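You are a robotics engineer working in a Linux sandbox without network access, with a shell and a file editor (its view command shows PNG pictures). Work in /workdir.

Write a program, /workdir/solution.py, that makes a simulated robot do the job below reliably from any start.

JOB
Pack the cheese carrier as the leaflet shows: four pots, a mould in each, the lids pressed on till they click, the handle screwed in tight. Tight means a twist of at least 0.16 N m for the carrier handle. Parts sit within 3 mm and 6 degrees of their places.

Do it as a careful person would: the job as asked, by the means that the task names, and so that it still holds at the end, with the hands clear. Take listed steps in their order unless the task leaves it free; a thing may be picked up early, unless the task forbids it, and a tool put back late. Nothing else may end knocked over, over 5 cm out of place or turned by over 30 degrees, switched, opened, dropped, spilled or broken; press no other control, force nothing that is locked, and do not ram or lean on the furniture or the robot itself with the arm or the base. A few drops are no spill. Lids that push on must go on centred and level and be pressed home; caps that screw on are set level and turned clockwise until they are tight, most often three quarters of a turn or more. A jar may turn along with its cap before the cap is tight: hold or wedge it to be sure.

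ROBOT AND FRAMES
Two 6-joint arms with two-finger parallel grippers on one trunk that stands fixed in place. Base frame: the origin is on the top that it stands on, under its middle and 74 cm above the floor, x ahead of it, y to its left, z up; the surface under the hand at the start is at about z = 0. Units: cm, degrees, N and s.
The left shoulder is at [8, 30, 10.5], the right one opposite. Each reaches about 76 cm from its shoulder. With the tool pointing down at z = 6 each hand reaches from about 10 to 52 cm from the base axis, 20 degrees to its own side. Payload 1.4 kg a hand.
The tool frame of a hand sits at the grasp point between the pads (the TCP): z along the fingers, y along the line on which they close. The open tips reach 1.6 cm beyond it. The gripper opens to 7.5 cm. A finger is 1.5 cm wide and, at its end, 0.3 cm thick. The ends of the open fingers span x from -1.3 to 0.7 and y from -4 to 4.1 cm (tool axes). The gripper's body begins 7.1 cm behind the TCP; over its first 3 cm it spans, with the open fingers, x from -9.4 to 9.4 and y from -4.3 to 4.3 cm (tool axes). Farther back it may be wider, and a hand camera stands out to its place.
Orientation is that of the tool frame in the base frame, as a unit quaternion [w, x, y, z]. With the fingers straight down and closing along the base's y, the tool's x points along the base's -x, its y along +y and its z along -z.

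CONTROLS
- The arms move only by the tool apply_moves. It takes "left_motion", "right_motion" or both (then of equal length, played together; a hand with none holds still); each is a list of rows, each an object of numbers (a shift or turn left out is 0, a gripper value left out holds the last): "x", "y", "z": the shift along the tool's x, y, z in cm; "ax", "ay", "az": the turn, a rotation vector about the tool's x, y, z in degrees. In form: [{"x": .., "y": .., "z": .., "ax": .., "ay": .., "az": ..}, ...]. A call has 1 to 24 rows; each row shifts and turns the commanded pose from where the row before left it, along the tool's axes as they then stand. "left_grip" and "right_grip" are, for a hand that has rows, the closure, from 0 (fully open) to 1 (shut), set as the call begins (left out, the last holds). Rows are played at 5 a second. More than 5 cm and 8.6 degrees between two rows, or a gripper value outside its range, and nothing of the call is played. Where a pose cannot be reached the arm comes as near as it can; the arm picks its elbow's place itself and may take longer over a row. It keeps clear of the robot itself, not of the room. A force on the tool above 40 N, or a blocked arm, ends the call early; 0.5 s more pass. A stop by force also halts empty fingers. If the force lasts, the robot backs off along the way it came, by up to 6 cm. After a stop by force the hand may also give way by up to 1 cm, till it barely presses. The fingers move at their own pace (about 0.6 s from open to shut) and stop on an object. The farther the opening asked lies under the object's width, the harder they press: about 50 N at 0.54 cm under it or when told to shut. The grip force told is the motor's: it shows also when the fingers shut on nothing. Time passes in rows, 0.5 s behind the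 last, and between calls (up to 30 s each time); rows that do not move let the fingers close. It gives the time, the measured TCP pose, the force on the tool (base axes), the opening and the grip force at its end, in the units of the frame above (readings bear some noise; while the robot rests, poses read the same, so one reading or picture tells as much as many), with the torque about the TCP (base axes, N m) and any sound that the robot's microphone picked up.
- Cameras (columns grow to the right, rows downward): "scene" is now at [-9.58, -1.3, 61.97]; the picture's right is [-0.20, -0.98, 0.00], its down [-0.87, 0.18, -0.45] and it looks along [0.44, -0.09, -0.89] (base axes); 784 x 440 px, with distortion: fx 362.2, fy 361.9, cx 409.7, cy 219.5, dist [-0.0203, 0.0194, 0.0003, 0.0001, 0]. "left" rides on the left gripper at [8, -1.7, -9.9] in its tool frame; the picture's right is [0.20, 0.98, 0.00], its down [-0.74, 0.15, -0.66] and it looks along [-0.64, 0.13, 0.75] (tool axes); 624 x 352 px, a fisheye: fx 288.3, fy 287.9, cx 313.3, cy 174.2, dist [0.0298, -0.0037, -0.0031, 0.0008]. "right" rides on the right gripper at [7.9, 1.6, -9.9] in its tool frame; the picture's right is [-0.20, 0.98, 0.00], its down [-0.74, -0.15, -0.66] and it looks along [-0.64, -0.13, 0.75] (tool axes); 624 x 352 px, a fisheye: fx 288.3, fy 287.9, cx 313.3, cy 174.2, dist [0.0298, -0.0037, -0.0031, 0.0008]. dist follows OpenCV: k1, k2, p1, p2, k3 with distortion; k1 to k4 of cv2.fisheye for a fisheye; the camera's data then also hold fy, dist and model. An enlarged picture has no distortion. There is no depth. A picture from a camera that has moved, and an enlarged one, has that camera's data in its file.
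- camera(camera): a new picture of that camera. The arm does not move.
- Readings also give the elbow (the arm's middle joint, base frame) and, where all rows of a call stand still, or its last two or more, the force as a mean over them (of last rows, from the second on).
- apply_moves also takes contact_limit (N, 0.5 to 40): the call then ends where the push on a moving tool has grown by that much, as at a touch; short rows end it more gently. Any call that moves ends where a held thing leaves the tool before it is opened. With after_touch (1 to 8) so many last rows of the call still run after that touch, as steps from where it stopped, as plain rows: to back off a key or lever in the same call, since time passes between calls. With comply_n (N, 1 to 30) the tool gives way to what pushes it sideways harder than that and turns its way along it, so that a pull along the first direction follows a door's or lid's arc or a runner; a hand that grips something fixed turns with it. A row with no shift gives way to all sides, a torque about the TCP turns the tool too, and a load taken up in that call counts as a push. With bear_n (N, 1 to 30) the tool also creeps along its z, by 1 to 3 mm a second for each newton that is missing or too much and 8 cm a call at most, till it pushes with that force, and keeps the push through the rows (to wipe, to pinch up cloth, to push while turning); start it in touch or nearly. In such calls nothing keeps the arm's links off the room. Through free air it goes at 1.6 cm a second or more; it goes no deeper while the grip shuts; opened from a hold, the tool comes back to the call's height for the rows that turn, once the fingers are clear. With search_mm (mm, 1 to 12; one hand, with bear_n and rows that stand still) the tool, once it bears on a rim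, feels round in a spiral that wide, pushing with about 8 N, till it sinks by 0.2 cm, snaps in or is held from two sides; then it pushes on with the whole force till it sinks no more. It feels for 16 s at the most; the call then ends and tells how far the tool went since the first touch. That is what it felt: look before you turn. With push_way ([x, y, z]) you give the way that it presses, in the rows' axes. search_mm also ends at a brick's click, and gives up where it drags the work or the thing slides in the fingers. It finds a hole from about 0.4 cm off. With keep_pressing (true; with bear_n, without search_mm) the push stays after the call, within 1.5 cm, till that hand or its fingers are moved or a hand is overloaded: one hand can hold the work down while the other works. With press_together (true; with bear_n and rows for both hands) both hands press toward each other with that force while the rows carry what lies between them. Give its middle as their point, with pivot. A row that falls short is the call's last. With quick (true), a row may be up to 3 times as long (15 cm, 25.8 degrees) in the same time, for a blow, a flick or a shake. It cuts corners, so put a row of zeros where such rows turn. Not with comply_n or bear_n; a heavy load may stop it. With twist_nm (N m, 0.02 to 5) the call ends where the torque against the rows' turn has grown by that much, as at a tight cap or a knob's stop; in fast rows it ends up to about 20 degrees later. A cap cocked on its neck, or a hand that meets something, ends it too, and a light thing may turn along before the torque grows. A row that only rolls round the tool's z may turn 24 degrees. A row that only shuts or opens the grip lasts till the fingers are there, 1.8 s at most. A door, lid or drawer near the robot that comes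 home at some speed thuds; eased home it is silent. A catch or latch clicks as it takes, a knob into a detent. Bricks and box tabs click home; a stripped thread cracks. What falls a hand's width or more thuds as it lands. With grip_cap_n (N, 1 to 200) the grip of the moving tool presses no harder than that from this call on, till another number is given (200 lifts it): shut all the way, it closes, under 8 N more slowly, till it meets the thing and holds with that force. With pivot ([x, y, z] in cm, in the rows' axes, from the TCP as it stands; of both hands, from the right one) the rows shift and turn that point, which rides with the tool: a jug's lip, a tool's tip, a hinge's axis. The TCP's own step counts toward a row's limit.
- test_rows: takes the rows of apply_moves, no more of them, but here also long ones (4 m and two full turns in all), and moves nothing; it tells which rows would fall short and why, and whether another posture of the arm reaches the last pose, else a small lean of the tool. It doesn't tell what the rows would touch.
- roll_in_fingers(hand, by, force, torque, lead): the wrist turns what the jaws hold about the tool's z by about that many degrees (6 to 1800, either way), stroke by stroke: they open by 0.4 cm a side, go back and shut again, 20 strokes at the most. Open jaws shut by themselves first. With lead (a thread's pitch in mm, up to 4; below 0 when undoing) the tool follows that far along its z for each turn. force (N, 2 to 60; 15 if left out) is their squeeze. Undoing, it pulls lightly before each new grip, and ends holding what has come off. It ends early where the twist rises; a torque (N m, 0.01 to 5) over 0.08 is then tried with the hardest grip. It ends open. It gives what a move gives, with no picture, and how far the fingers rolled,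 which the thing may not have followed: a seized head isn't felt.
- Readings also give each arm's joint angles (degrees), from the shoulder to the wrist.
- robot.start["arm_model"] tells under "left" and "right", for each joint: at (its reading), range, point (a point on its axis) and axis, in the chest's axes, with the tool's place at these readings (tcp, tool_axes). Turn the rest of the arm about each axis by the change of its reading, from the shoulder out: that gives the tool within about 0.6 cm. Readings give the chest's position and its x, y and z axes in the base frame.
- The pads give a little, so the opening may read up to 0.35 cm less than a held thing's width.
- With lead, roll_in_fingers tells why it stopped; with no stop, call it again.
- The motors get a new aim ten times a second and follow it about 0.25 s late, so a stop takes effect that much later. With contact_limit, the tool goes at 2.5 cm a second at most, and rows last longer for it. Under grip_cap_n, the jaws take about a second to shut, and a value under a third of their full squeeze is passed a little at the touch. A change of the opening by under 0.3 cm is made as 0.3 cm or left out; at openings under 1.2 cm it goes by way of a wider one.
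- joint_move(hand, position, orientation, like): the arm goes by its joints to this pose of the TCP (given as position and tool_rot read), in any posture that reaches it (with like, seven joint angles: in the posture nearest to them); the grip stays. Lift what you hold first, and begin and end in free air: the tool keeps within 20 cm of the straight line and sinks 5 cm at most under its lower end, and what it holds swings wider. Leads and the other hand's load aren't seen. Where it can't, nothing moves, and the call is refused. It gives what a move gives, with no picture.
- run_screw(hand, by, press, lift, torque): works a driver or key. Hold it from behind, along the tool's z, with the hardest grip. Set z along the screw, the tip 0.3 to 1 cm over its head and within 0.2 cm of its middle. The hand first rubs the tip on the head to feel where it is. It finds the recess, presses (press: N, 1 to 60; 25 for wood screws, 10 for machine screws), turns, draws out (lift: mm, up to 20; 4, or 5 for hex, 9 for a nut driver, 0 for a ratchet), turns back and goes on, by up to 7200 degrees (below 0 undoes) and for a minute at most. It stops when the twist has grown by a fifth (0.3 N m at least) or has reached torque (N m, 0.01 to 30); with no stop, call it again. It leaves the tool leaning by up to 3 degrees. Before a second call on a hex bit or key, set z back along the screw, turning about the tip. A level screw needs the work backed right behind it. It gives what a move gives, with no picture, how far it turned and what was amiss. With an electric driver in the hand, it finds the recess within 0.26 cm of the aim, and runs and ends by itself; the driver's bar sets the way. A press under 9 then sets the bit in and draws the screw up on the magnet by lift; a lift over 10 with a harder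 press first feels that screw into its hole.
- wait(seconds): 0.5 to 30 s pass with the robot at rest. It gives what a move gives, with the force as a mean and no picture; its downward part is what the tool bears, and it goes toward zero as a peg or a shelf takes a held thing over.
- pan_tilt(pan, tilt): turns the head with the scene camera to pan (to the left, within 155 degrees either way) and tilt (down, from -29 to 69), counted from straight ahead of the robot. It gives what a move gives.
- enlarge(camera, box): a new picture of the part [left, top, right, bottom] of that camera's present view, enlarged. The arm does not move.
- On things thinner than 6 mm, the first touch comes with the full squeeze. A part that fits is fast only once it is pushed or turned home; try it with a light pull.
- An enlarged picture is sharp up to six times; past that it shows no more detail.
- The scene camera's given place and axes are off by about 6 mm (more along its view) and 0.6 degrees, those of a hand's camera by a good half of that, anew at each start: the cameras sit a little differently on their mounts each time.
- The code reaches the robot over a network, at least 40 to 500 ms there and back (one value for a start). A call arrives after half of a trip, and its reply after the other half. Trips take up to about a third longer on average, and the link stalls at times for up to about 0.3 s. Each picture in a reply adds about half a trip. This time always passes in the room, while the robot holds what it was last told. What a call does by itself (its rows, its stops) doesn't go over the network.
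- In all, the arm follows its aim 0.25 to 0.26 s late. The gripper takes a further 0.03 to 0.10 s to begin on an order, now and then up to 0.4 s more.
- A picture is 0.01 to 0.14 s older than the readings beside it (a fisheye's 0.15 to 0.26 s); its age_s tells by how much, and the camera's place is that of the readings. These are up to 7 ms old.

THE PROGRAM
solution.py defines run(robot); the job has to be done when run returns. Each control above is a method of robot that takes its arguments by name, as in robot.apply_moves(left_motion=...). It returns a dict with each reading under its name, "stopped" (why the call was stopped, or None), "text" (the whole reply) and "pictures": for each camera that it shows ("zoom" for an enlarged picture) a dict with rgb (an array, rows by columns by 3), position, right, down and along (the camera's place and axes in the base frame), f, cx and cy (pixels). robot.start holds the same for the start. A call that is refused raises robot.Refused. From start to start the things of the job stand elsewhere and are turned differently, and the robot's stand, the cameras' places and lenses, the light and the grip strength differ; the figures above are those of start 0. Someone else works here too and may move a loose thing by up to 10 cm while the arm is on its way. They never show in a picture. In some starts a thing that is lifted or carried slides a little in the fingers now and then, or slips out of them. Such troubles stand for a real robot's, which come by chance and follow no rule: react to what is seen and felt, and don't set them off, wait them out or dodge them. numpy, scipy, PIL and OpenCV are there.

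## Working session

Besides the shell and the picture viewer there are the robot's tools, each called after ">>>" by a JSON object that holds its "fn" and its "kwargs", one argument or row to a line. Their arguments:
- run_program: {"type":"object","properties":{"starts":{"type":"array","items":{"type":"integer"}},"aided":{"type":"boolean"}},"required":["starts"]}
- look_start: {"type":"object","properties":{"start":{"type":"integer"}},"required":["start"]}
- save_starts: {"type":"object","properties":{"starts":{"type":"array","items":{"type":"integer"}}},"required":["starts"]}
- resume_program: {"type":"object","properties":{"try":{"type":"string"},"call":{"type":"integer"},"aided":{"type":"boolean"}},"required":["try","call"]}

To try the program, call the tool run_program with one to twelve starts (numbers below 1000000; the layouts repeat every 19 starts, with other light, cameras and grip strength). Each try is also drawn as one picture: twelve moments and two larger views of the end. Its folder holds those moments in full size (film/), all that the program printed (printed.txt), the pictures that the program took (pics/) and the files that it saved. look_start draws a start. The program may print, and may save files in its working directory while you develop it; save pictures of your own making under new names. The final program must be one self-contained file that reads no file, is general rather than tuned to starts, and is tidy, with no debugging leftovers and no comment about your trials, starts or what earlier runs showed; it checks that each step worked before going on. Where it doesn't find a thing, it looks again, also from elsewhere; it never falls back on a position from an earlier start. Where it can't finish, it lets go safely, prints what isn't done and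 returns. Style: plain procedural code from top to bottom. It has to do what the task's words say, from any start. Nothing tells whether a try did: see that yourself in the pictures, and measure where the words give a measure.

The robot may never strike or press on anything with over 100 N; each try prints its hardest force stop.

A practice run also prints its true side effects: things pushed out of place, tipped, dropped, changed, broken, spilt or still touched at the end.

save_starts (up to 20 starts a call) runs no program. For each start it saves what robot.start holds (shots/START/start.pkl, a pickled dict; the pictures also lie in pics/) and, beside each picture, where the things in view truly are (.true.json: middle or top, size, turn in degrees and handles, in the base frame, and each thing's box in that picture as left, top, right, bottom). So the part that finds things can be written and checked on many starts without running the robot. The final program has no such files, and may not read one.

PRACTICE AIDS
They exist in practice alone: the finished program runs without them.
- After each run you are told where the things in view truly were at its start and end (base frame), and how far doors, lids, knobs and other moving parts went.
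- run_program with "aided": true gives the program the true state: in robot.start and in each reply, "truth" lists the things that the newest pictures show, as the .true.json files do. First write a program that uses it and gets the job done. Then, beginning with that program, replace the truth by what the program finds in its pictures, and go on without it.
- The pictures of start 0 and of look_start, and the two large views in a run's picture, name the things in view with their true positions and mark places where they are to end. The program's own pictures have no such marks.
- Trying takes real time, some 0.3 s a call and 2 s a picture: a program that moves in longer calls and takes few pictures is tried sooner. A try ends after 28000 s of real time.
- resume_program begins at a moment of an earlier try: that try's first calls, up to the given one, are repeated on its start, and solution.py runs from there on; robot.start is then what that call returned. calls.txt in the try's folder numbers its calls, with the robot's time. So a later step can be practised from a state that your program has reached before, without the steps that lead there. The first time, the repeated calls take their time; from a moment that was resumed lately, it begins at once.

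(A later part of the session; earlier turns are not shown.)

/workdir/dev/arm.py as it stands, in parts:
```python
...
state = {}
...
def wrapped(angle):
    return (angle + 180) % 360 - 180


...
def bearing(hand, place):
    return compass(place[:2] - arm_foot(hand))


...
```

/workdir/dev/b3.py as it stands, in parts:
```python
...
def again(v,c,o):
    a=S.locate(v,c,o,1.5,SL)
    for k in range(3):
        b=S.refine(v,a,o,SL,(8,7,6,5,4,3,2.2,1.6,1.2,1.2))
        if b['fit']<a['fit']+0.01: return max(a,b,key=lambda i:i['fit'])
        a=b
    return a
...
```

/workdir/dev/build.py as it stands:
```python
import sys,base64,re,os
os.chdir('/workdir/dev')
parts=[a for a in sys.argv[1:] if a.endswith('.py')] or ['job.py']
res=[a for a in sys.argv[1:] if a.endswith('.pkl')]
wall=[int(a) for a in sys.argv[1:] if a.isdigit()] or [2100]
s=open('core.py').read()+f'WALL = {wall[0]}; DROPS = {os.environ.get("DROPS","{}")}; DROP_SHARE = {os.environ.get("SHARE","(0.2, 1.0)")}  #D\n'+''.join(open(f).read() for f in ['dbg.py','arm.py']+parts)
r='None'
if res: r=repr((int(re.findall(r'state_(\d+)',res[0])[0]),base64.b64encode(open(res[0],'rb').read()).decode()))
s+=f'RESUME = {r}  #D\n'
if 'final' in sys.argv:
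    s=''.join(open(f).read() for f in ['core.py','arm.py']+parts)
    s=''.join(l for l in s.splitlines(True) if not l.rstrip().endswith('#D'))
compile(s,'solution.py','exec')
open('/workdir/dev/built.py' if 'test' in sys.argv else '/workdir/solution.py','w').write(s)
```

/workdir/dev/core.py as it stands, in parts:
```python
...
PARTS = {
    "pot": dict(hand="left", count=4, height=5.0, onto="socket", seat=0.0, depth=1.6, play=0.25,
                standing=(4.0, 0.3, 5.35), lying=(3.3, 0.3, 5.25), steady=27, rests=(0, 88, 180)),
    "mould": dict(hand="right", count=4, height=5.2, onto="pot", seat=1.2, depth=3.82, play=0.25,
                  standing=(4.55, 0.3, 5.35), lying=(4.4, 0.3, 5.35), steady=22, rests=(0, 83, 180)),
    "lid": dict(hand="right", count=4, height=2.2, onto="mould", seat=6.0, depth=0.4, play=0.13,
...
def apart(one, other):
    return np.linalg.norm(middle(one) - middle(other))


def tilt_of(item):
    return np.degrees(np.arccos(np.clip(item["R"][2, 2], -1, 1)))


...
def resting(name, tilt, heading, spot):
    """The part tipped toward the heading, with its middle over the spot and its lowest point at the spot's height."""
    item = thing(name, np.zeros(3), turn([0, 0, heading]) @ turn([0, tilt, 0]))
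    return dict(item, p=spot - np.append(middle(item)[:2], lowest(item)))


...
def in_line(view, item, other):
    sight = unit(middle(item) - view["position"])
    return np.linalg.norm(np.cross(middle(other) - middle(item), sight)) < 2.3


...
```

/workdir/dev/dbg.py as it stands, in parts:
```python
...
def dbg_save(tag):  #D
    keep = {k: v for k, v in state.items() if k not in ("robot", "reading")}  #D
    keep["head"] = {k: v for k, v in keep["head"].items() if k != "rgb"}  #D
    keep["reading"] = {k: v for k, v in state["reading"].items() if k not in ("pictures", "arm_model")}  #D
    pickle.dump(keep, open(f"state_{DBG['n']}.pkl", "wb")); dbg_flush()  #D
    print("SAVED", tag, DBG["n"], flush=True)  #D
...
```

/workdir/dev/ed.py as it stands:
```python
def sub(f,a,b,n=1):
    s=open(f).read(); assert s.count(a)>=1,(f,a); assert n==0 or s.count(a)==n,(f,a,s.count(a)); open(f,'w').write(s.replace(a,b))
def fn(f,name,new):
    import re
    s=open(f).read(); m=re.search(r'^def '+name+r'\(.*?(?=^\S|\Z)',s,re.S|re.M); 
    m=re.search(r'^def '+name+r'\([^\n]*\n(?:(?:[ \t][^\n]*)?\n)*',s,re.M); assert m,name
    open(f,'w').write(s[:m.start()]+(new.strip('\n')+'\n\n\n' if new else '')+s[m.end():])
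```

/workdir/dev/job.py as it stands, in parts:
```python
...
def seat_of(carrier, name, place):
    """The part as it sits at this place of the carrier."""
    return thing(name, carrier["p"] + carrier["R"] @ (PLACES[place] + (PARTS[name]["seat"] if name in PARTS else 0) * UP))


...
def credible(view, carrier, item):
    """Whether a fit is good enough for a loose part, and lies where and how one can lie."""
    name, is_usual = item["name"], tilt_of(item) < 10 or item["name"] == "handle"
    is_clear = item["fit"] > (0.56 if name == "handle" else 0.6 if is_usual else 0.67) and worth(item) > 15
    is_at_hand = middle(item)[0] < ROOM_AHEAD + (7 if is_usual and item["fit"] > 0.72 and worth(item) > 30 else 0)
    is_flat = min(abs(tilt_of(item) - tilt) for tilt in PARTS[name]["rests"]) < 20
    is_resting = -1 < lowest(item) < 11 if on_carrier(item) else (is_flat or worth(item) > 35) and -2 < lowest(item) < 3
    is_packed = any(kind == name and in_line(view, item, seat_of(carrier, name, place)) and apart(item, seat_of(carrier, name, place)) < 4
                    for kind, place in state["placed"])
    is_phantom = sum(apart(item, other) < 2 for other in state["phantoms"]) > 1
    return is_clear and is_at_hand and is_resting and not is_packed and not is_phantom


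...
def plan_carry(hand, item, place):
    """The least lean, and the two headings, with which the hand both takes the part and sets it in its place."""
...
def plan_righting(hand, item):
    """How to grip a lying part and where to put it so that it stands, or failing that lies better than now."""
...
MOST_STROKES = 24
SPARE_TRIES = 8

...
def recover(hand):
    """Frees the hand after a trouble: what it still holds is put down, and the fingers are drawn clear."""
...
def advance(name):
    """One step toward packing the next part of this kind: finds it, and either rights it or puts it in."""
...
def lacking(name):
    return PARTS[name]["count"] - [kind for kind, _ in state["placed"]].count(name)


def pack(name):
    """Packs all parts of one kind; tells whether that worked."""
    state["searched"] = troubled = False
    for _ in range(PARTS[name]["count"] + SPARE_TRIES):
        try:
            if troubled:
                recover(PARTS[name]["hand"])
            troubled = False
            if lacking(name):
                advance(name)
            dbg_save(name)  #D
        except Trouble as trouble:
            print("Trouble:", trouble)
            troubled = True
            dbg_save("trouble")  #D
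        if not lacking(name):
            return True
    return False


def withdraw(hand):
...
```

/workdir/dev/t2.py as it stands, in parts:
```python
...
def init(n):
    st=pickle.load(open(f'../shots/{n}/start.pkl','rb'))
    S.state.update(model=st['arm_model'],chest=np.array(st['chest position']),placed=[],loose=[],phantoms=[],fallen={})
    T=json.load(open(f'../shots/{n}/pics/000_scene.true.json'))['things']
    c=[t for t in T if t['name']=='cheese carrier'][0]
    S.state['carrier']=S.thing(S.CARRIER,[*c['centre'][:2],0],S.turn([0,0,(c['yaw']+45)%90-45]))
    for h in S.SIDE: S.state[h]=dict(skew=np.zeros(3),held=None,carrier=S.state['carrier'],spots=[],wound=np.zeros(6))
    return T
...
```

```bash
cd /workdir/dev; python - <<'E'
from ed import *
sub('job.py','''    is_packed = any(kind == name and in_line(view, item, seat_of(carrier, name, place)) and apart(item, seat_of(carrier, name, place)) < 4
                    for kind, place in state["placed"])
''','''    is_packed = (tilt_of(item) < 12 or item["fit"] < 0.72) and any(
        kind == name and in_line(view, item, seat_of(carrier, name, place)) for kind, place in state["placed"])
''')
sub('job.py','SPARE_TRIES = 8','SPARE_TRIES = 14')
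fn('job.py','pack','''
def pack(name):
    """Packs all parts of one kind; tells whether that worked. Gives up where one trouble comes again and again."""
    state["searched"], troubles = False, []
    for _ in range(PARTS[name]["count"] + SPARE_TRIES):
        try:
            if troubles:
                recover(PARTS[name]["hand"])
            if lacking(name):
                advance(name)
            troubles = []
            dbg_save(name)  #D
        except Trouble as trouble:
            print("Trouble:", trouble)
            troubles.append(str(trouble))
            dbg_save("trouble")  #D
        if not lacking(name) or (troubles and troubles.count(troubles[-1]) > 3):
            break
    return not lacking(name)
''')
E
python build.py test; cat > t5.py <<'E'
from t2 import *
for n in range(19):
    T=init(n); c=S.state['carrier']['p']
    S.state['placed']=[(k,p) for k in('pot','mould','lid') for p in range(4)]
    S.state['right']['spots']=[np.array([*t['centre'][:2],.6]) for t in T if t['name'] in('cheese mould','cheese lid')]
    h=[t for t in T if 'handle' in t['name']]
    if not h: print(n,'no handle in truth'); continue
    h=h[0]; print(n,c[:2],h['centre'],h['yaw'],h['tilt'],h['foot_top_z'],len(S.state['right']['spots']),end=' :: ')
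    for hd0 in (h['yaw'],h['yaw']+180):
        it=S.resting('handle',h['tilt'],hd0,np.array([*h['centre'][:2],h['foot_top_z'][0]])); out=[]
        for k in range(3):
            try:
                hd,l,(tg,ax)=S.plan_righting('right',it); out.append('l%d r%d>%d'%(l,S.wrapped(hd-S.bearing('right',it['p'])),S.tilt_of(tg))); it=tg
                if S.tilt_of(tg)<30: out.append(str(np.round(S.plan_carry('right',tg,4))[0])); break
            except S.Trouble as e: out.append(str(e)); break
        print(out,end=' ')
    print()
E
time python t5.py
```

```text
BEGAN 05:43:16
0 [33.4 -6.1] [24.8, -45.3, 2.0] 51.0 89 [0.3, 3.8] 8 :: ['l-25 r102>0', '15.0'] ['l-25 r-102>0', '15.0'] 
1 [35.1  4.4] [21.3, -37.2, 2.0] 167.0 89 [0.4, 3.6] 8 :: ['l-15 r9>89', 'l-25 r-129>0', '20.0'] ['l-25 r17>0', '20.0'] 
2 [ 34.3 -15.4] [3.5, -49.6, 1.5] -100.0 89 [-0.1, 3.0] 8 :: ['l-25 r-3>0', '15.0'] ['l0 r-2>89', 'l-25 r-156>0', '15.0'] 
3 [33.7  4.2] [23.4, -34.3, 2.1] 87.0 89 [0.5, 3.6] 8 :: ['l-25 r116>0', '15.0'] ['l-25 r-96>0', '15.0'] 
4 [ 32.3 -16. ] [10.5, -48.3, 1.5] -115.0 89 [-0.1, 3.0] 8 :: ['l-25 r-51>0', '15.0'] ['l-25 r149>0', '15.0'] 
5 [32.3 -1. ] [22.7, -38.2, 2.1] 100.0 89 [0.5, 3.6] 8 :: ['l-25 r137>0', '15.0'] ['l-25 r-69>0', '15.0'] 
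6 [33.7  4.4] [25.0, -38.1, 2.0] -21.0 90 [0.5, 3.5] 8 :: ['l-25 r2>0', '15.0'] ['l0 r1>89', 'l-25 r-128>0', '15.0'] 
7 [32.3  4. ] [23.7, -25.1, 2.1] -97.0 89 [0.5, 3.6] 8 :: ['l-25 r-125>0', '15.0'] ['l-25 r84>0', '15.0'] 
8 [32.3  4. ] [22.5, -37.2, 2.1] 173.0 89 [0.5, 3.6] 8 :: ['l-10 r12>89', 'l-25 r-128>0', '15.0'] ['l-25 r23>0', '15.0'] 
9 [32.3  4. ] [22.1, -34.4, 2.1] -85.0 89 [0.5, 3.6] 8 :: ['l-25 r-87>0', '15.0'] ['l-25 r125>0', '15.0'] 
10 [34.9  4.7] [23.1, -33.4, 2.0] -108.0 89 [0.3, 3.8] 8 :: ['l-25 r-112>0', '20.0'] ['l-25 r100>0', '20.0'] 
11 [32.7 -5.9] [9.8, -46.7, 1.5] -100.0 89 [-0.1, 3.0] 8 :: ['l-25 r-32>0', '15.0'] ['l0 r-17>89', 'l-25 r-128>0', '15.0'] 
12 [32.3 -6. ] [13.6, -41.1, 1.5] -146.0 89 [-0.1, 3.0] 8 :: ['l-25 r-111>0', '15.0'] ['l-25 r110>0', '15.0'] 
13 [32.3  4. ] [18.0, -26.7, 1.9] 179.0 85 [-0.1, 3.8] 8 :: ['l-30 r-11>89', 'l-25 r-129>0', '15.0'] ['l-25 r-27>0', '15.0'] 
14 [34.   4.4] [17.8, -25.4, 1.8] -122.0 85 [-0.3, 4.0] 8 :: ['l-30 r26>89', 'l-25 r-129>0', '15.0'] ['l-25 r56>0', '15.0'] 
15 [32.5  4.1] [18.2, -34.2, 1.9] 103.0 85 [-0.3, 4.0] 8 :: ['l-25 r137>0', '15.0'] ['l-25 r-81>0', '15.0'] 
16 [32.3  4. ] [23.3, -38.1, 2.1] -8.0 91 [0.6, 3.7] 8 :: ['l-25 r23>0', '15.0'] ['l-10 r13>89', 'l-25 r-129>0', '15.0'] 
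17 [32.9  3.5] [23.8, -33.4, 2.1] -75.0 89 [0.5, 3.6] 8 :: ['l-25 r-80>0', '15.0'] ['l-25 r128>0', '15.0'] 
18 [ 32.3 -16. ] [4.6, -49.6, 1.5] -125.0 89 [-0.1, 3.0] 8 :: ['l-25 r-41>0', '15.0'] ['l-25 r155>0', '15.0'] 
real	0m5.501s
user	0m5.541s
sys	0m0.088s
```

```bash
cd /workdir/dev; DROPS='{"pot":(2,),"mould":(2,),"lid":(2,),"handle":(1,)}' python build.py 3000
```

```text
(no output)
```

>>> {"fn": "run_program", "kwargs": {
  "starts": [40,52],
  "aided": true
}}

```text
start 40: the program ran to its end; ended at 585 s after 362 calls; force stops 0; side effects: none; picture: runs/014_start40/film.png
truly, at the start (base frame, cm): cheese carrier middle [34.3, -15.4, 1.9], turned -91.0 degrees; cheese pot middle [39.1, 24.1, 3.1], turned -90.0 degrees; cheese mould middle [39.8, -30.9, 3.2], turned -90.0 degrees; cheese pot middle [37.7, 15.6, 3.1], turned 31.0 degrees; cheese mould middle [39.8, -39.3, 3.2], turned -90.0 degrees; cheese pot middle [39.1, 7.3, 3.1], turned -90.0 degrees; cheese mould middle [39.8, -47.7, 3.2], turned -90.0 degrees; cheese pot middle [39.1, -1.1, 3.1], turned -90.0 degrees; cheese mould middle [39.8, -56.1, 3.2], turned -90.0 degrees; cheese lid middle [31.3, -30.9, 1.7], turned -90.0 degrees; cheese lid middle [31.3, -39.3, 1.7], turned -90.0 degrees; cheese lid middle [25.4, -48.0, 1.7], turned 92.0 degrees; cheese lid middle [31.3, -56.1, 1.7], turned -90.0 degrees; carrier handle middle [3.5, -49.6, 1.5], turned -100.0 degrees; blue t-shirt middle [56.9, 21.6, 3.3], its own corners (two of the hem, then the upper outer ends) [[50.4, 21.4, 0.1], [55.8, 21.0, 0.1], [60.5, 11.8, 0.1], [51.6, 28.9, 0.1]], the middle of its top edge [63.6, 20.5, 0.2], 18% lying open; steel tray middle [39.1, 11.5, 0.7], turned -90.0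 degrees
truly, at the end (base frame, cm): cheese carrier middle [34.3, -15.4, 1.9], turned -91.0 degrees; cheese pot middle [30.1, -11.1, 3.9], turned -139.0 degrees; cheese mould middle [38.9, -10.9, 5.2], turned -60.0 degrees; cheese pot middle [38.8, -11.0, 3.9], turned 5.0 degrees; cheese mould middle [38.8, -19.9, 5.2], turned -58.0 degrees; cheese pot middle [30.0, -19.8, 3.9], turned -118.0 degrees; cheese mould middle [30.1, -11.0, 5.2], turned -24.0 degrees; cheese pot middle [38.7, -19.9, 3.9], turned -103.0 degrees; cheese mould middle [30.1, -19.8, 5.2], turned -29.0 degrees; cheese lid middle [38.9, -10.9, 8.5], turned -58.0 degrees; cheese lid middle [30.1, -11.0, 8.5], turned -31.0 degrees; cheese lid middle [30.1, -19.8, 8.5], turned 159.0 degrees; cheese lid middle [38.8, -19.9, 8.5], turned -26.0 degrees; carrier handle middle [19.1, -15.5, 1.5], turned 163.0 degrees; steel tray middle [31.8, -43.5, 0.7], turned -90.0 degrees; steel tray middle [39.1, 11.5, 0.7], turned -90.0 degrees
-0.3, -0.7] T [-0.05, 0.02, 0.02] w 4.48 0.0  {'right hand out of reach, approached as far as the arm can': "row 20 (row 20: the arm would meet the robot's body; short by 0.1 cm and 5.0 degrees)"}
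Trouble: the right arm fell short
SAVED trouble 351
#352 t=555.9 w=1106  right_motion=1 right_grip=0.18 grip_cap_n=200 -> [18.15, -19.21, 8.87] F [0.4, 0.5, 0.4] T [0.02, 0.0, 0.0] w 6.19 0.0  
#353 t=557.4 w=1108  right_motion=4 -> [18.21, -19.7, 12.3] F [-0.6, 0.5, -0.4] T [0.03, 0.03, 0.0] w 6.19 0.1  
#354 t=562.4 w=1114  right_motion=21 right_grip=0.0 -> [17.64, -17.26, 7.72] F [0.4, -0.4, -0.3] T [-0.01, -0.03, -0.03] w 7.49 0.1  
    v355 loose_handle [ 20.5  -10.3    1.75] [-0.23 -0.97  0.02] fit 0.64/139; [ 27.41 -18.76   1.85] [-1.   -0.02 -0.01] fit 0.37/78; [  8.14 -22.56   1.81] [0.94 0.33 0.01] fit 0.07/85
    RIGHTING handle [ 20.5  -10.3    1.75] [-0.23 -0.97  0.02] -103.49 -25 [ 31.11 -56.17   1.04] [0. 0. 1.] -46.18 [ 0.62 -0.65 -0.44]
#356 t=568.2 w=1123  right_motion=24 right_grip=0.4 -> [18.18, -19.28, 8.75] F [0.5, 0.3, 0.8] T [-0.04, 0.01, 0.03] w 4.48 0.0  {'right hand out of reach, approached as far as the arm can': "row 20 (row 20: the arm would meet the robot's body; short by 0.1 cm and 5.0 degrees)"}
Trouble: the right arm fell short
SAVED trouble 356
#357 t=569.4 w=1125  right_motion=1 right_grip=0.18 grip_cap_n=200 -> [18.11, -19.3, 8.73] F [-0.2, -0.5, 0.0] T [0.01, 0.0, 0.01] w 6.19 0.1  
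#358 t=570.9 w=1127  right_motion=4 -> [18.29, -19.68, 12.21] F [0.1, 0.1, 0.2] T [0.02, -0.01, -0.05] w 6.19 0.0  
#359 t=575.9 w=1133  right_motion=21 right_grip=0.0 -> [17.65, -17.33, 7.79] F [-0.5, 0.3, 1.1] T [-0.02, 0.02, -0.03] w 7.49 0.0  
    v360 loose_handle [ 20.53 -10.32   1.73] [-0.23 -0.97  0.01] fit 0.70/134; [ 27.79 -19.31   0.94] [-1.    0.    0.08] fit 0.30/89; [  8.22 -22.66   2.01] [ 0.94  0.33 -0.03] fit 0.11/84
    RIGHTING handle [ 20.53 -10.32   1.73] [-0.23 -0.97  0.01] -103.58 -25 [ 31.11 -56.17   1.04] [0. 0. 1.] -46.18 [ 0.62 -0.65 -0.44]
#361 t=581.7 w=1142  right_motion=24 right_grip=0.4 -> [18.15, -19.42, 8.79] F [-0.1, 0.0, -0.1] T [-0.01, -0.04, -0.03] w 4.48 0.0  {'right hand out of reach, approached as far as the arm can': "row 20 (row 20: the arm would meet the robot's body; short by 0.1 cm and 5.0 degrees)"}
Trouble: the right arm fell short
SAVED trouble 361
#362 t=584.8 w=1148  right_motion=12 right_grip=0.0 -> [24.52, -36.75, 16.77] F [-0.3, 0.8, -0.3] T [0.01, -0.05, -0.04] w 7.49 0.1  
Not done: 1 handle

start 52: the program ran to its end; ended at 317 s after 173 calls; force stops 0; side effects: none; picture: runs/014_start52/film.png
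truly, at the start (base frame, cm): cheese carrier middle [34.0, 4.4, 1.9], turned -90.0 degrees; cheese pot middle [39.1, 44.1, 3.1], turned -90.0 degrees; cheese mould middle [39.8, -10.9, 3.2], turned -90.0 degrees; cheese pot middle [39.1, 35.7, 3.1], turned -90.0 degrees; cheese mould middle [39.8, -19.3, 3.2], turned -90.0 degrees; cheese pot middle [38.2, 26.3, 3.1], turned 103.0 degrees; cheese mould middle [39.8, -27.7, 3.2], turned -90.0 degrees; cheese pot middle [39.1, 18.9, 3.1], turned -90.0 degrees; cheese mould middle [39.8, -36.1, 3.2], turned -90.0 degrees; cheese lid middle [31.3, -10.9, 1.7], turned -90.0 degrees; cheese lid middle [31.3, -19.3, 1.7], turned -90.0 degrees; cheese lid middle [32.7, -28.3, 1.7], turned 174.0 degrees; cheese lid middle [31.3, -36.1, 1.7], turned -90.0 degrees; carrier handle middle [17.8, -25.4, 1.8], turned -122.0 degrees; steel tray middle [39.1, 31.5, 0.7], turned -90.0 degrees; steel tray middle [31.8, -23.5, 0.7], turned -90.0 degrees
truly, at the end (base frame, cm): cheese carrier middle [34.0, 4.4, 1.9], turned -90.0 degrees; cheese pot middle [29.6, 8.9, 3.9], turned -149.0 degrees; cheese mould middle [38.5, 8.7, 5.2], turned -69.0 degrees; cheese pot middle [29.6, 0.0, 3.9], turned -165.0 degrees; cheese mould middle [33.9, -5.7, 3.3], turned -45.0 degrees; cheese pot middle [38.5, 8.7, 3.9], turned 77.0 degrees; cheese mould middle [39.8, -27.7, 3.2], turned -90.0 degrees; cheese pot middle [38.4, -0.1, 3.9], turned -99.0 degrees; cheese mould middle [39.8, -36.1, 3.2], turned -90.0 degrees; cheese lid middle [31.3, -10.9, 1.7], turned -90.0 degrees; cheese lid middle [31.3, -19.3, 1.7], turned -90.0 degrees; cheese lid middle [32.7, -28.3, 1.7], turned 173.0 degrees; cheese lid middle [31.3, -36.1, 1.7],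 turned -90.0 degrees; carrier handle middle [17.8, -25.4, 1.8], turned -122.0 degrees; steel tray middle [31.8, -23.5, 0.7], turned -90.0 degrees; steel tray middle [39.1, 31.5, 0.7], turned -90.0 degrees
llen_mould [36.89  6.8  10.14] [-0.01 -0.01 -1.  ] fit 0.74/131; [42.64  6.98 -0.32] [ 0.68 -0.09  0.73] fit 0.55/88; [41.05 12.04  7.67] [-0.54 -0.84  0.04] fit 0.53/105; [41.93 13.27 10.8 ] [ 0.61  0.06 -0.79] fit 0.47/102; [32.9  11.48 11.51] [ 0.59  0.05 -0.8 ] fit 0.48/98; [43.31  0.9  10.73] [ 0.31  0.6  -0.74] fit 0.46/95
Trouble: the mould lies where the hand can't right it
SAVED trouble 164
#165 t=301.0 w=595  right_motion=1 right_grip=0.0 grip_cap_n=200 -> [35.25, 5.0, 13.78] F [0.0, 0.7, 0.4] T [-0.03, 0.0, -0.03] w 7.5 0.0  
#166 t=302.8 w=597  right_motion=4 -> [34.92, 4.35, 17.56] F [-1.0, -0.6, -1.0] T [-0.03, 0.0, 0.03] w 7.5 0.0  
#167 t=304.4 w=599  right_motion=3 right_grip=0.0 -> [35.34, 4.71, 13.16] F [0.7, 0.8, -0.5] T [-0.01, 0.01, -0.01] w 7.5 0.0  
    level [-0.01 -0.08  0.  ] skew [-0.24 -0.93 -1.44] q [49. 35. 58. 69. 89.  1.] at [34.11  4.22  0.7 ]
    v168 loose_mould [50.98  6.24  0.48] [0.03 0.05 1.  ] fit 0.52/94; [48.57 17.94 -0.15] [ 0.14 -0.11  0.98] fit 0.45/136; [47.5   4.74  0.16] [0.05 0.01 1.  ] fit 0.38/132; [45.02 17.64  0.14] [-0.01  0.01  1.  ] fit 0.37/123; [36.64  7.51  0.26] [ 0.05 -0.03  1.  ] fit 0.34/115; [52.09  2.23 -0.11] [ 0.05 -0.01  1.  ] fit 0.36/175
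    v168 inspect [36.89  6.81 10.07] [-0.01 -0.02 -1.  ] fit 0.76/131
Trouble: the mould lies where the hand can't right it
SAVED trouble 168
#169 t=307.2 w=605  right_motion=1 right_grip=0.0 grip_cap_n=200 -> [35.34, 4.71, 13.16] F [1.3, 0.4, 0.6] T [-0.03, 0.03, -0.02] w 7.5 0.0  
#170 t=309.0 w=607  right_motion=4 -> [34.99, 4.31, 17.05] F [-0.7, -1.9, -1.6] T [0.01, -0.04, 0.0] w 7.5 0.0  
#171 t=310.4 w=609  right_motion=2 right_grip=0.0 -> [35.31, 4.81, 13.04] F [0.9, 1.2, 0.9] T [-0.01, 0.03, -0.01] w 7.5 0.1  
    level [-0.01  0.07 -0.  ] skew [-0.19 -0.89 -1.42] q [49. 35. 57. 69. 89.  1.] at [34.05  4.27  0.71]
    v172 loose_mould [53.08 21.19 -0.68] [0.02 0.05 1.  ] fit 0.52/156; [48.37 17.94 -0.09] [ 0.14 -0.11  0.98] fit 0.50/141; [47.49  4.81  0.11] [0.05 0.01 1.  ] fit 0.38/134; [36.07 13.27  0.34] [-0.03  0.01  1.  ] fit 0.31/98; [36.57  7.48  0.46] [ 0.03 -0.03  1.  ] fit 0.32/115; [44.34 16.73  0.37] [-0.07  0.05  1.  ] fit 0.29/109
    v172 inspect [36.84  6.87 10.04] [-0.01 -0.02 -1.  ] fit 0.79/130
Trouble: the mould lies where the hand can't right it
SAVED trouble 172
#173 t=316.5 w=619  right_motion=17 right_grip=0.0 -> [24.61, -36.82, 16.57] F [0.0, -0.6, 0.0] T [0.0, -0.01, 0.02] w 7.5 0.1  
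Not done: 3 mould, 4 lid, 1 handle
```

```bash
cd /workdir/runs; for r in 014_start40 014_start52; do echo == $r; grep -E "BEGAN|Trouble|CHECK|PLAN|RIGHTING|DROP|AIM|put down" $r/printed.txt | cut -c1-170; done
```

```text
== 014_start40
BEGAN 05:45:28
    PLAN pot 1 [38.68 -1.7   1.02] 40 -44.12 -57.57
    AIM pot 1 lean 38 err along/side/up [ 0.06 -0.03 -0.09] true rel [0.08 0.05 3.8 ] tilt 2 2.3
    AIM pot 1 lean 41 err along/side/up [ 0.05 -0.03 -0.15] true rel [-0.06  0.03  5.1 ] tilt 0 0.1
    CHECK pot [-0.01  0.01 -0.01] [-0.19  0.15]
    PLAN pot 3 [38.87  6.91  0.91] 35 -35.08 -64.96
DROP at row 3 of 16
Trouble: the pot slipped out of the fingers
    PLAN pot 3 [38.47  7.06  0.84] 35 -35.23 -64.96
    AIM pot 3 lean 35 err along/side/up [-0.25 -0.02 -0.05] true rel [-0.3   0.55  6.  ] tilt 0 1.1
    AIM pot 3 lean 35 err along/side/up [-0.34 -0.06 -0.02] true rel [0.24 0.07 4.4 ] tilt 1 0.5
    AIM pot 3 lean 35 err along/side/up [-0.35 -0.06 -0.08] true rel [0.33 0.03 4.6 ] tilt 0 0.5
    AIM pot 3 lean 36 err along/side/up [-0.34 -0.06  0.01] true rel [ 0.06 -0.07  5.  ] tilt 0 0.4
    AIM pot 3 lean 35 err along/side/up [-0.34 -0.   -0.02] true rel [0.55 0.03 4.3 ] tilt 1 0.8
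    AIM pot 3 lean 36 err along/side/up [-0.34 -0.07 -0.1 ] true rel [ 0.42 -0.02  5.1 ] tilt 1 0.1
    CHECK pot [-0.08  0.11  0.03] [-0.05  0.26]
    PLAN pot 0 [37.56 15.27  0.83] 25 -25.0 -52.24
    AIM pot 0 lean 25 err along/side/up [-0.2  -0.07 -0.02] true rel [-0.14  0.28  6.5 ] tilt 1 1.0
    AIM pot 0 lean 26 err along/side/up [-0.2  -0.04  0.01] true rel [0.17 0.04 4.7 ] tilt 0 0.2
    CHECK pot [-0.04  0.13  0.05] [-0.12  0.09]
    PLAN pot 2 [39.03 23.94  0.92] 15 -10.38 -60.43
    AIM pot 2 lean 14 err along/side/up [-0.13  0.04  0.07] true rel [-0.1  0.3  6.3] tilt 1 1.0
    AIM pot 2 lean 16 err along/side/up [-0.22 -0.02  0.05] true rel [ 0.29 -0.04  5.  ] tilt 1 0.7
    CHECK pot [-0.04 -0.04  0.07] [ 0.01 -0.02]
    PLAN mould 0 [ 39.68 -30.91   0.91] 15 -1.54 29.43
    AIM mould 0 lean 15 err along/side/up [ 0.01  0.02 -0.16] true rel [-0.82 -0.46  6.3 ] tilt 1 0.7
    AIM mould 0 lean 15 err along/side/up [ 0.03  0.07 -0.1 ] true rel [0.  0.  5.9] tilt 0 0.2
    CHECK mould [-0.13 -0.06  0.08] [0.11 0.17]
    PLAN mould 1 [ 39.64 -39.36   0.89] 15 -15.53 17.39
DROP at row 6 of 11
Trouble: the mould slipped out of the fingers
Trouble: the mould is no longer where it was seen
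    PLAN mould 1 [ 39.32 -31.12   0.84] 15 -1.91 17.39
    AIM mould 1 lean 15 err along/side/up [-0.08  0.1  -0.01] true rel [-0.25 -0.13  7.2 ] tilt 1 0.8
    AIM mould 1 lean 15 err along/side/up [-0.07  0.11 -0.01] true rel [ 0.1  -0.03  5.7 ] tilt 1 0.5
    CHECK mould [ 0.03 -0.08  0.14] [-0.37  0.03]
    PLAN mould 2 [ 39.67 -47.7    0.88] 15 -27.71 38.18
    AIM mould 2 lean 15 err along/side/up [-0.03 -0.01 -0.02] true rel [ 0.02 -0.14  6.7 ] tilt 1 0.9
    AIM mould 2 lean 15 err along/side/up [-0.04  0.02 -0.08] true rel [0.14 0.02 6.  ] tilt 1 0.4
    CHECK mould [-0.03 -0.17  0.13] [ 0.22 -0.28]
    PLAN mould 3 [ 39.68 -56.08   0.95] 15 -37.74 23.36
    AIM mould 3 lean 15 err along/side/up [ 0.01  0.05 -0.  ] true rel [0.03 0.31 6.7 ] tilt 1 1.5
    AIM mould 3 lean 15 err along/side/up [0.03 0.05 0.  ] true rel [-0.04 -0.09  6.  ] tilt 1 0.1
    CHECK mould [ 0.06 -0.    0.09] [-0.11  0.01]
    PLAN lid 0 [ 31.17 -30.93   0.93] 15 -2.1 29.72
    AIM lid 0 lean 15 err along/side/up [ 0.03  0.06 -0.07] true rel [-0.11 -0.4   5.7 ] tilt 1 2.3
    AIM lid 0 lean 14 err along/side/up [-0.05  0.05 -0.07] true rel [0.14 0.04 4.5 ] tilt 2 1.4
    CHECK lid [-0.01  0.09  0.  ] [-0.93  0.1 ]
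    PLAN lid 1 [ 31.13 -39.39   0.98] 15 -20.46 17.35
DROP at row 2 of 12
Trouble: the lid slipped out of the fingers
    PLAN lid 1 [ 31.05 -56.07   1.11] 15 -46.13 17.35
    AIM lid 1 lean 16 err along/side/up [ 0.05  0.06 -0.11] true rel [ 0.1  -0.03  5.9 ] tilt 1 2.0
    AIM lid 1 lean 14 err along/side/up [ 0.06  0.07 -0.07] true rel [-0.07  0.13  4.6 ] tilt 2 0.3
    CHECK lid [ 0.02 -0.08 -0.07] [-1.17 -1.16]
    PLAN lid 2 [ 30.98 -39.4    0.99] 15 -20.61 38.23
    AIM lid 2 lean 16 err along/side/up [ 0.06 -0.09 -0.05] true rel [-0.06 -0.08  5.8 ] tilt 1 1.6
    AIM lid 2 lean 15 err along/side/up [-0.   -0.03  0.04] true rel [-0.02  0.14  4.6 ] tilt 1 0.2
    CHECK lid [ 0.09 -0.15 -0.  ] [-1.31 -0.72]
    PLAN lid 3 [ 25.12 -48.05   0.97] 15 -43.33 23.24
    AIM lid 3 lean 16 err along/side/up [-0.11 -0.05  0.01] true rel [ 0.32 -0.03  5.6 ] tilt 1 2.3
    AIM lid 3 lean 14 err along/side/up [-0.09  0.02  0.17] true rel [0.04 0.09 4.5 ] tilt 2 0.5
    CHECK lid [0.01 0.08 0.06] [-1.56  0.51]
    RIGHTING handle [  2.13 -54.87   2.1 ] [ 0.16  0.99 -0.01] 260.7 0 [ 20.79 -10.36   1.75] [-0.23 -0.97  0.  ] 76.9 [-0.   -0.01 -1.  ]
    put down error [ 0.03  0.09 -0.03]
    RIGHTING handle [ 20.58 -10.36   1.72] [-0.24 -0.97  0.02] -103.76 -25 [ 31.11 -56.17   1.04] [0. 0. 1.] -46.18 [ 0.62 -0.65 -0.44]
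Trouble: the right arm fell short
    RIGHTING handle [ 20.5  -10.27   1.72] [-0.23 -0.97  0.02] -103.48 -25 [ 31.11 -56.17   1.04] [0. 0. 1.] -46.18 [ 0.62 -0.65 -0.44]
Trouble: the right arm fell short
    RIGHTING handle [ 20.5  -10.3    1.75] [-0.23 -0.97  0.02] -103.49 -25 [ 31.11 -56.17   1.04] [0. 0. 1.] -46.18 [ 0.62 -0.65 -0.44]
Trouble: the right arm fell short
    RIGHTING handle [ 20.53 -10.32   1.73] [-0.23 -0.97  0.01] -103.58 -25 [ 31.11 -56.17   1.04] [0. 0. 1.] -46.18 [ 0.62 -0.65 -0.44]
Trouble: the right arm fell short
== 014_start52
BEGAN 05:45:28
    PLAN pot 1 [39.09 18.98  0.85] 15 -33.4 -42.86
    AIM pot 1 lean 15 err along/side/up [-0.2   0.04  0.1 ] true rel [-0.44 -0.84  6.  ] tilt 0 0.6
    AIM pot 1 lean 16 err along/side/up [-0.15  0.02 -0.03] true rel [ 0.22 -0.08  4.8 ] tilt 0 0.2
    CHECK pot [-0.02  0.01  0.04] [ 0.02 -0.13]
    PLAN pot 0 [38.12 26.27  0.89] 15 -6.6 -31.86
DROP at row 3 of 10
Trouble: the pot slipped out of the fingers
    PLAN pot 0 [37.88 26.02  0.84] 15 -7.09 -31.86
    AIM pot 0 lean 15 err along/side/up [-0.18 -0.03  0.07] true rel [0.32 0.45 6.  ] tilt 0 0.8
    AIM pot 0 lean 16 err along/side/up [-0.25 -0.06  0.07] true rel [0.23 0.03 4.9 ] tilt 0 0.3
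    CHECK pot [-0.04  0.01  0.07] [-0.13 -0.13]
    PLAN pot 3 [39.03 35.4   0.91] 15 24.3 -51.08
    AIM pot 3 lean 14 err along/side/up [-0.14  0.05  0.04] true rel [-0.66 -0.51  6.  ] tilt 0 0.6
    AIM pot 3 lean 15 err along/side/up [-0.15  0.03  0.04] true rel [ 0.08 -0.08  4.7 ] tilt 0 0.4
    CHECK pot [0.01 0.03 0.08] [0.11 0.15]
    PLAN pot 2 [39.06 43.56  0.99] 15 22.31 -40.13
    AIM pot 2 lean 15 err along/side/up [-0.19 -0.09  0.03] true rel [0.37 0.33 6.  ] tilt 1 0.6
    AIM pot 2 lean 15 err along/side/up [-0.1  -0.07  0.05] true rel [0.07 0.21 4.9 ] tilt 0 0.4
    CHECK pot [-0.12 -0.01  0.07] [-0.11 -0.05]
    PLAN mould 0 [ 39.73 -11.02   0.95] 30 29.38 50.43
    AIM mould 0 lean 29 err along/side/up [ 0.06 -0.03 -0.08] true rel [0.  0.  6.5] tilt 1 1.0
    AIM mould 0 lean 30 err along/side/up [ 0.01 -0.09 -0.02] true rel [-0.05  0.22  5.9 ] tilt 0 0.2
    CHECK mould [-0.02 -0.21  0.03] [0.21 0.43]
    PLAN mould 2 [ 39.75 -19.47   0.84] 20 17.35 58.87
DROP at row 10 of 16
Trouble: the mould slipped out of the fingers
    PLAN mould 2 [28.25  6.72  1.19] 20 58.79 58.4
    AIM mould 2 lean 20 err along/side/up [-2.56  8.47 16.12] true rel [ 2.51 -7.83 -7.2 ] tilt 0 4.2
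    AIM mould 2 lean 23 err along/side/up [-0.73  6.63  9.38] true rel [ 2.42 -7.17 -4.1 ] tilt 0 2.7
    AIM mould 2 lean 21 err along/side/up [-4.29  7.16 11.37] true rel [ 4.24 -7.37 -5.1 ] tilt 0 0.3
    CHECK mould [ 0.12 -0.22  1.28] [ 1.3 -1.5]
Trouble: the mould does not sit right
Trouble: the mould lies where the hand can't right it
Trouble: the mould lies where the hand can't right it
Trouble: the mould lies where the hand can't right it
Trouble: the mould lies where the hand can't right it
```

View /workdir/runs/014_start52/film.png

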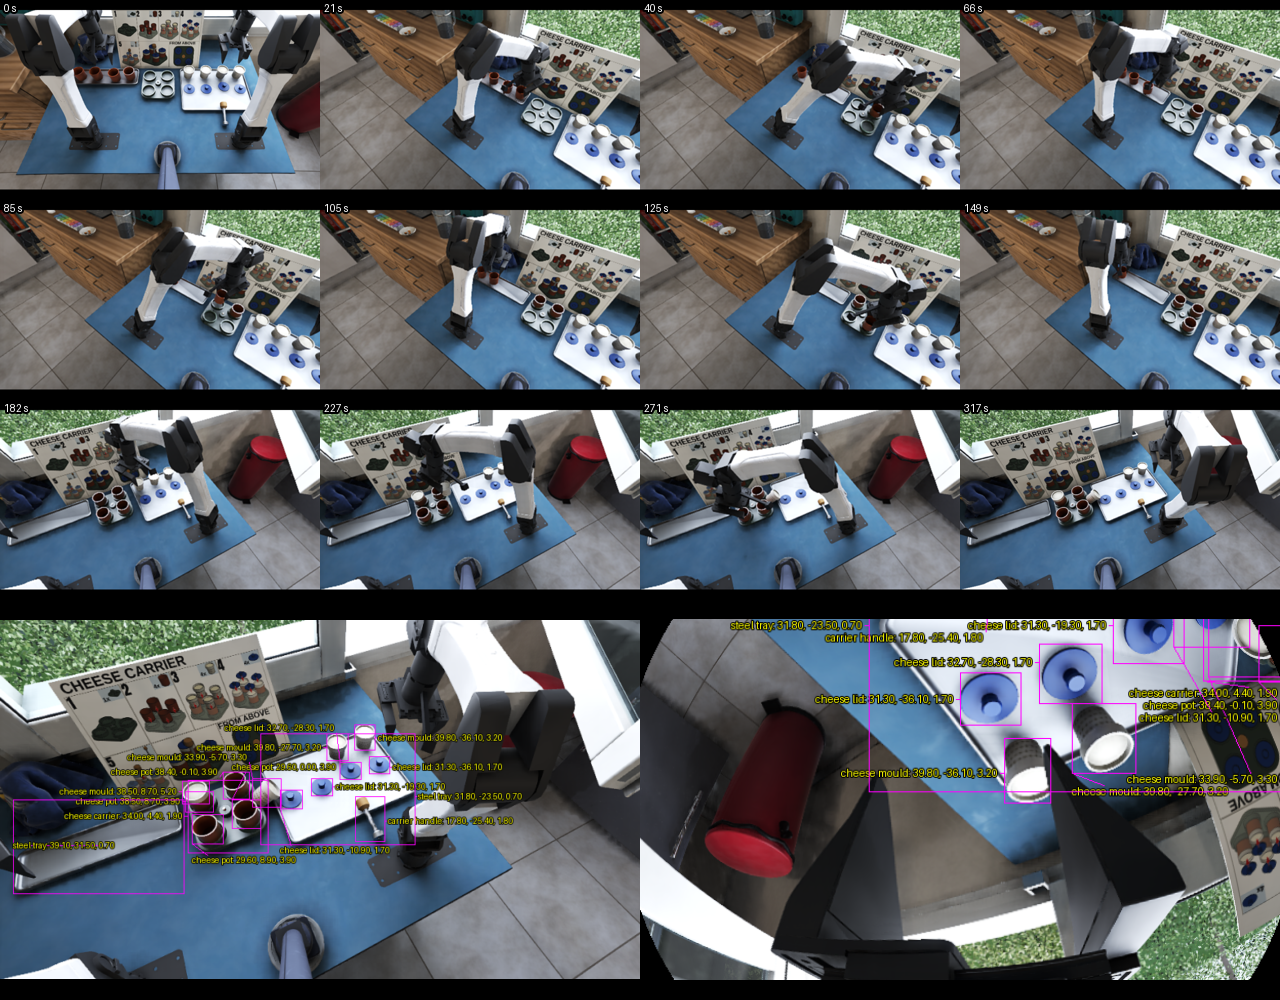

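```bash
cd /workdir/runs/014_start52; awk '/^DROP at row 10/{p=1} /^SAVED trouble 160/{p=0} p' printed.txt | grep -E "^ +v[0-9]|Trouble|SAVED" | cut -c1-330 | head -40; ls v1[1-6]*.jpg | tr '\n' ' '
```

```text
Trouble: the mould slipped out of the fingers
SAVED trouble 131
    v135 loose_mould [48.37 16.04  0.89] [-0.02 -0.02  1.  ] fit 0.66/140; [44.26 17.1   0.72] [-0.01 -0.04  1.  ] fit 0.56/114; [33.47 -6.38  0.25] [-0.04 -0.04  1.  ] fit 0.48/159; [28.02  5.54  1.88] [ 0.08 -0.01  1.  ] fit 0.66/89; [28.83 -2.07  1.99] [ 0.   -0.06  1.  ] fit 0.34/142; [ 37.56 -10.22   0.57] [-0.  0.  1.] fit
    v137 loose_mould [28.25  6.72  1.19] [-0.   -0.01  1.  ] fit 0.78/121; [41.57 -4.71  0.48] [-0.02  0.02  1.  ] fit 0.28/94; [29.11 -8.99  0.53] [ 0.   -0.02  1.  ] fit 0.25/85; [43.09 16.39  0.44] [-0.04  0.01  1.  ] fit 0.29/119; [36.97 13.68  0.56] [-0.04 -0.05  1.  ] fit 0.28/112; [32.3  -2.35  0.22] [-0.01  0.01  1.  ] f
    v139 sight [28.37  7.25  0.37] [-0.01 -0.01  1.  ] fit 0.76/122
    v144 seat [29.1   8.76 11.14] [0.05 0.06 1.  ] fit 0.50/96; [34.02  4.06  0.91] [-0. -0.  1.] fit 0.69/662
    v147 seat [31.18  9.97  7.44] [-0.04 -0.03  1.  ] fit 0.71/127; [33.96  4.15  0.86] [0. 0. 1.] fit 0.67/571
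    v150 seat [29.81  8.6   8.41] [-0. -0.  1.] fit 0.71/125; [33.88  4.2   0.84] [-0. -0.  1.] fit 0.72/629
    v156 check [29.7   8.53  4.78] [ 0.02 -0.03  1.  ] fit 0.29/135; [33.81  4.21  0.9 ] [ 0. -0.  1.] fit 0.84/513
Trouble: the mould does not sit right
SAVED trouble 156
    v160 loose_mould [47.02 18.93  0.29] [-0.04 -0.03  1.  ] fit 0.50/154; [32.77 -6.4   0.69] [ 0.02 -0.02  1.  ] fit 0.40/164; [22.04 -8.97 -0.11] [-0.03  0.01  1.  ] fit 0.36/101; [37.42 -4.22  0.76] [-0.01  0.01  1.  ] fit 0.35/130; [ 8.53 25.38  0.69] [ 0.03 -0.06  1.  ] fit 0.35/180; [45.1   0.36  0.52] [ 0. -0.  1.] fit 0
    v160 fallen_mould [45.26 16.84  7.37] [-0.7   0.01 -0.72] fit 0.79/90; [34.69  5.55  7.5 ] [0.82 0.44 0.37] fit 0.79/70; [47.52 11.77  8.42] [-0.66  0.75  0.06] fit 0.69/95; [36.14 -4.29  0.76] [-0.32 -0.62  0.71] fit 0.57/169; [36.94 -2.69  6.7 ] [-0.46  0.82  0.35] fit 0.47/126
    v162 loose_mould [44.59 14.7   0.81] [0.01 0.04 1.  ] fit 0.36/111; [50.29 18.49  0.16] [-0.01 -0.02  1.  ] fit 0.38/164; [48.61  4.69 -0.52] [0.01 0.04 1.  ] fit 0.33/168; [36.35 13.9   0.28] [-0.04  0.01  1.  ] fit 0.28/137; [51.39  2.12  0.64] [-0.02 -0.04  1.  ] fit 0.27/176; [34.75  3.36  0.31] [-0.02  0.    1.  ] fit 0
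    v162 inspect [35.91  6.05  6.6 ] [0.8  0.6  0.02] fit 0.63/87
    v162 fallen_mould [36.85  6.72 10.37] [-0.01 -0.01 -1.  ] fit 0.73/131; [40.81 14.93  8.69] [ 0.54 -0.84 -0.03] fit 0.59/101; [33.18  8.75 11.85] [ 0.29  0.49 -0.82] fit 0.51/84; [35.44 -0.72  0.07] [0.27 0.02 0.96] fit 0.54/111; [44.34  3.34  6.38] [-0.   -1.   -0.01] fit 0.57/92; [34.81  1.69  5.98] [0.72 0.02 0.69] fit 0.
Trouble: the mould lies where the hand can't right it
SAVED trouble 162
    v164 loose_mould [48.27 17.62 -0.02] [ 0.16 -0.1   0.98] fit 0.48/139; [47.67  4.67 -0.02] [0.06 0.02 1.  ] fit 0.42/142; [48.34  9.47  1.07] [-0.05 -0.04  1.  ] fit 0.39/108; [44.68 17.43  0.12] [-0.07 -0.02  1.  ] fit 0.38/125; [51.89  2.1  -0.15] [0.07 0.01 1.  ] fit 0.34/176; [36.1  13.05  0.6 ] [-0.03  0.02  1.  ] fit 0
    v164 inspect [36.53  6.5  10.67] [ 0.01  0.01 -1.  ] fit 0.68/132
    v164 fallen_mould [36.89  6.8  10.14] [-0.01 -0.01 -1.  ] fit 0.74/131; [42.64  6.98 -0.32] [ 0.68 -0.09  0.73] fit 0.55/88; [41.05 12.04  7.67] [-0.54 -0.84  0.04] fit 0.53/105; [41.93 13.27 10.8 ] [ 0.61  0.06 -0.79] fit 0.47/102; [32.9  11.48 11.51] [ 0.59  0.05 -0.8 ] fit 0.48/98; [43.31  0.9  10.73] [ 0.31  0.6  -0.74] 
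Trouble: the mould lies where the hand can't right it
SAVED trouble 164
    v168 loose_mould [50.98  6.24  0.48] [0.03 0.05 1.  ] fit 0.52/94; [48.57 17.94 -0.15] [ 0.14 -0.11  0.98] fit 0.45/136; [47.5   4.74  0.16] [0.05 0.01 1.  ] fit 0.38/132; [45.02 17.64  0.14] [-0.01  0.01  1.  ] fit 0.37/123; [36.64  7.51  0.26] [ 0.05 -0.03  1.  ] fit 0.34/115; [52.09  2.23 -0.11] [ 0.05 -0.01  1.  ] fit 0.
    v168 inspect [36.89  6.81 10.07] [-0.01 -0.02 -1.  ] fit 0.76/131
Trouble: the mould lies where the hand can't right it
SAVED trouble 168
    v172 loose_mould [53.08 21.19 -0.68] [0.02 0.05 1.  ] fit 0.52/156; [48.37 17.94 -0.09] [ 0.14 -0.11  0.98] fit 0.50/141; [47.49  4.81  0.11] [0.05 0.01 1.  ] fit 0.38/134; [36.07 13.27  0.34] [-0.03  0.01  1.  ] fit 0.31/98; [36.57  7.48  0.46] [ 0.03 -0.03  1.  ] fit 0.32/115; [44.34 16.73  0.37] [-0.07  0.05  1.  ] fit 0.
    v172 inspect [36.84  6.87 10.04] [-0.01 -0.02 -1.  ] fit 0.79/130
Trouble: the mould lies where the hand can't right it
SAVED trouble 172
v110_seat.jpg v113_seat.jpg v120_check.jpg v122_loose_mould.jpg v124_sight.jpg v135_loose_mould.jpg v137_loose_mould.jpg v139_sight.jpg v144_seat.jpg v147_seat.jpg v150_seat.jpg v156_check.jpg v160_fallen_mould.jpg v160_loose_mould.jpg v162_fallen_mould.jpg v162_inspect.jpg v162_loose_mould.jpg v164_fallen_mould.jpg v164_inspect.jpg v164_loose_mould.jpg v168_inspect.jpg v168_loose_mould.jpg 
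```

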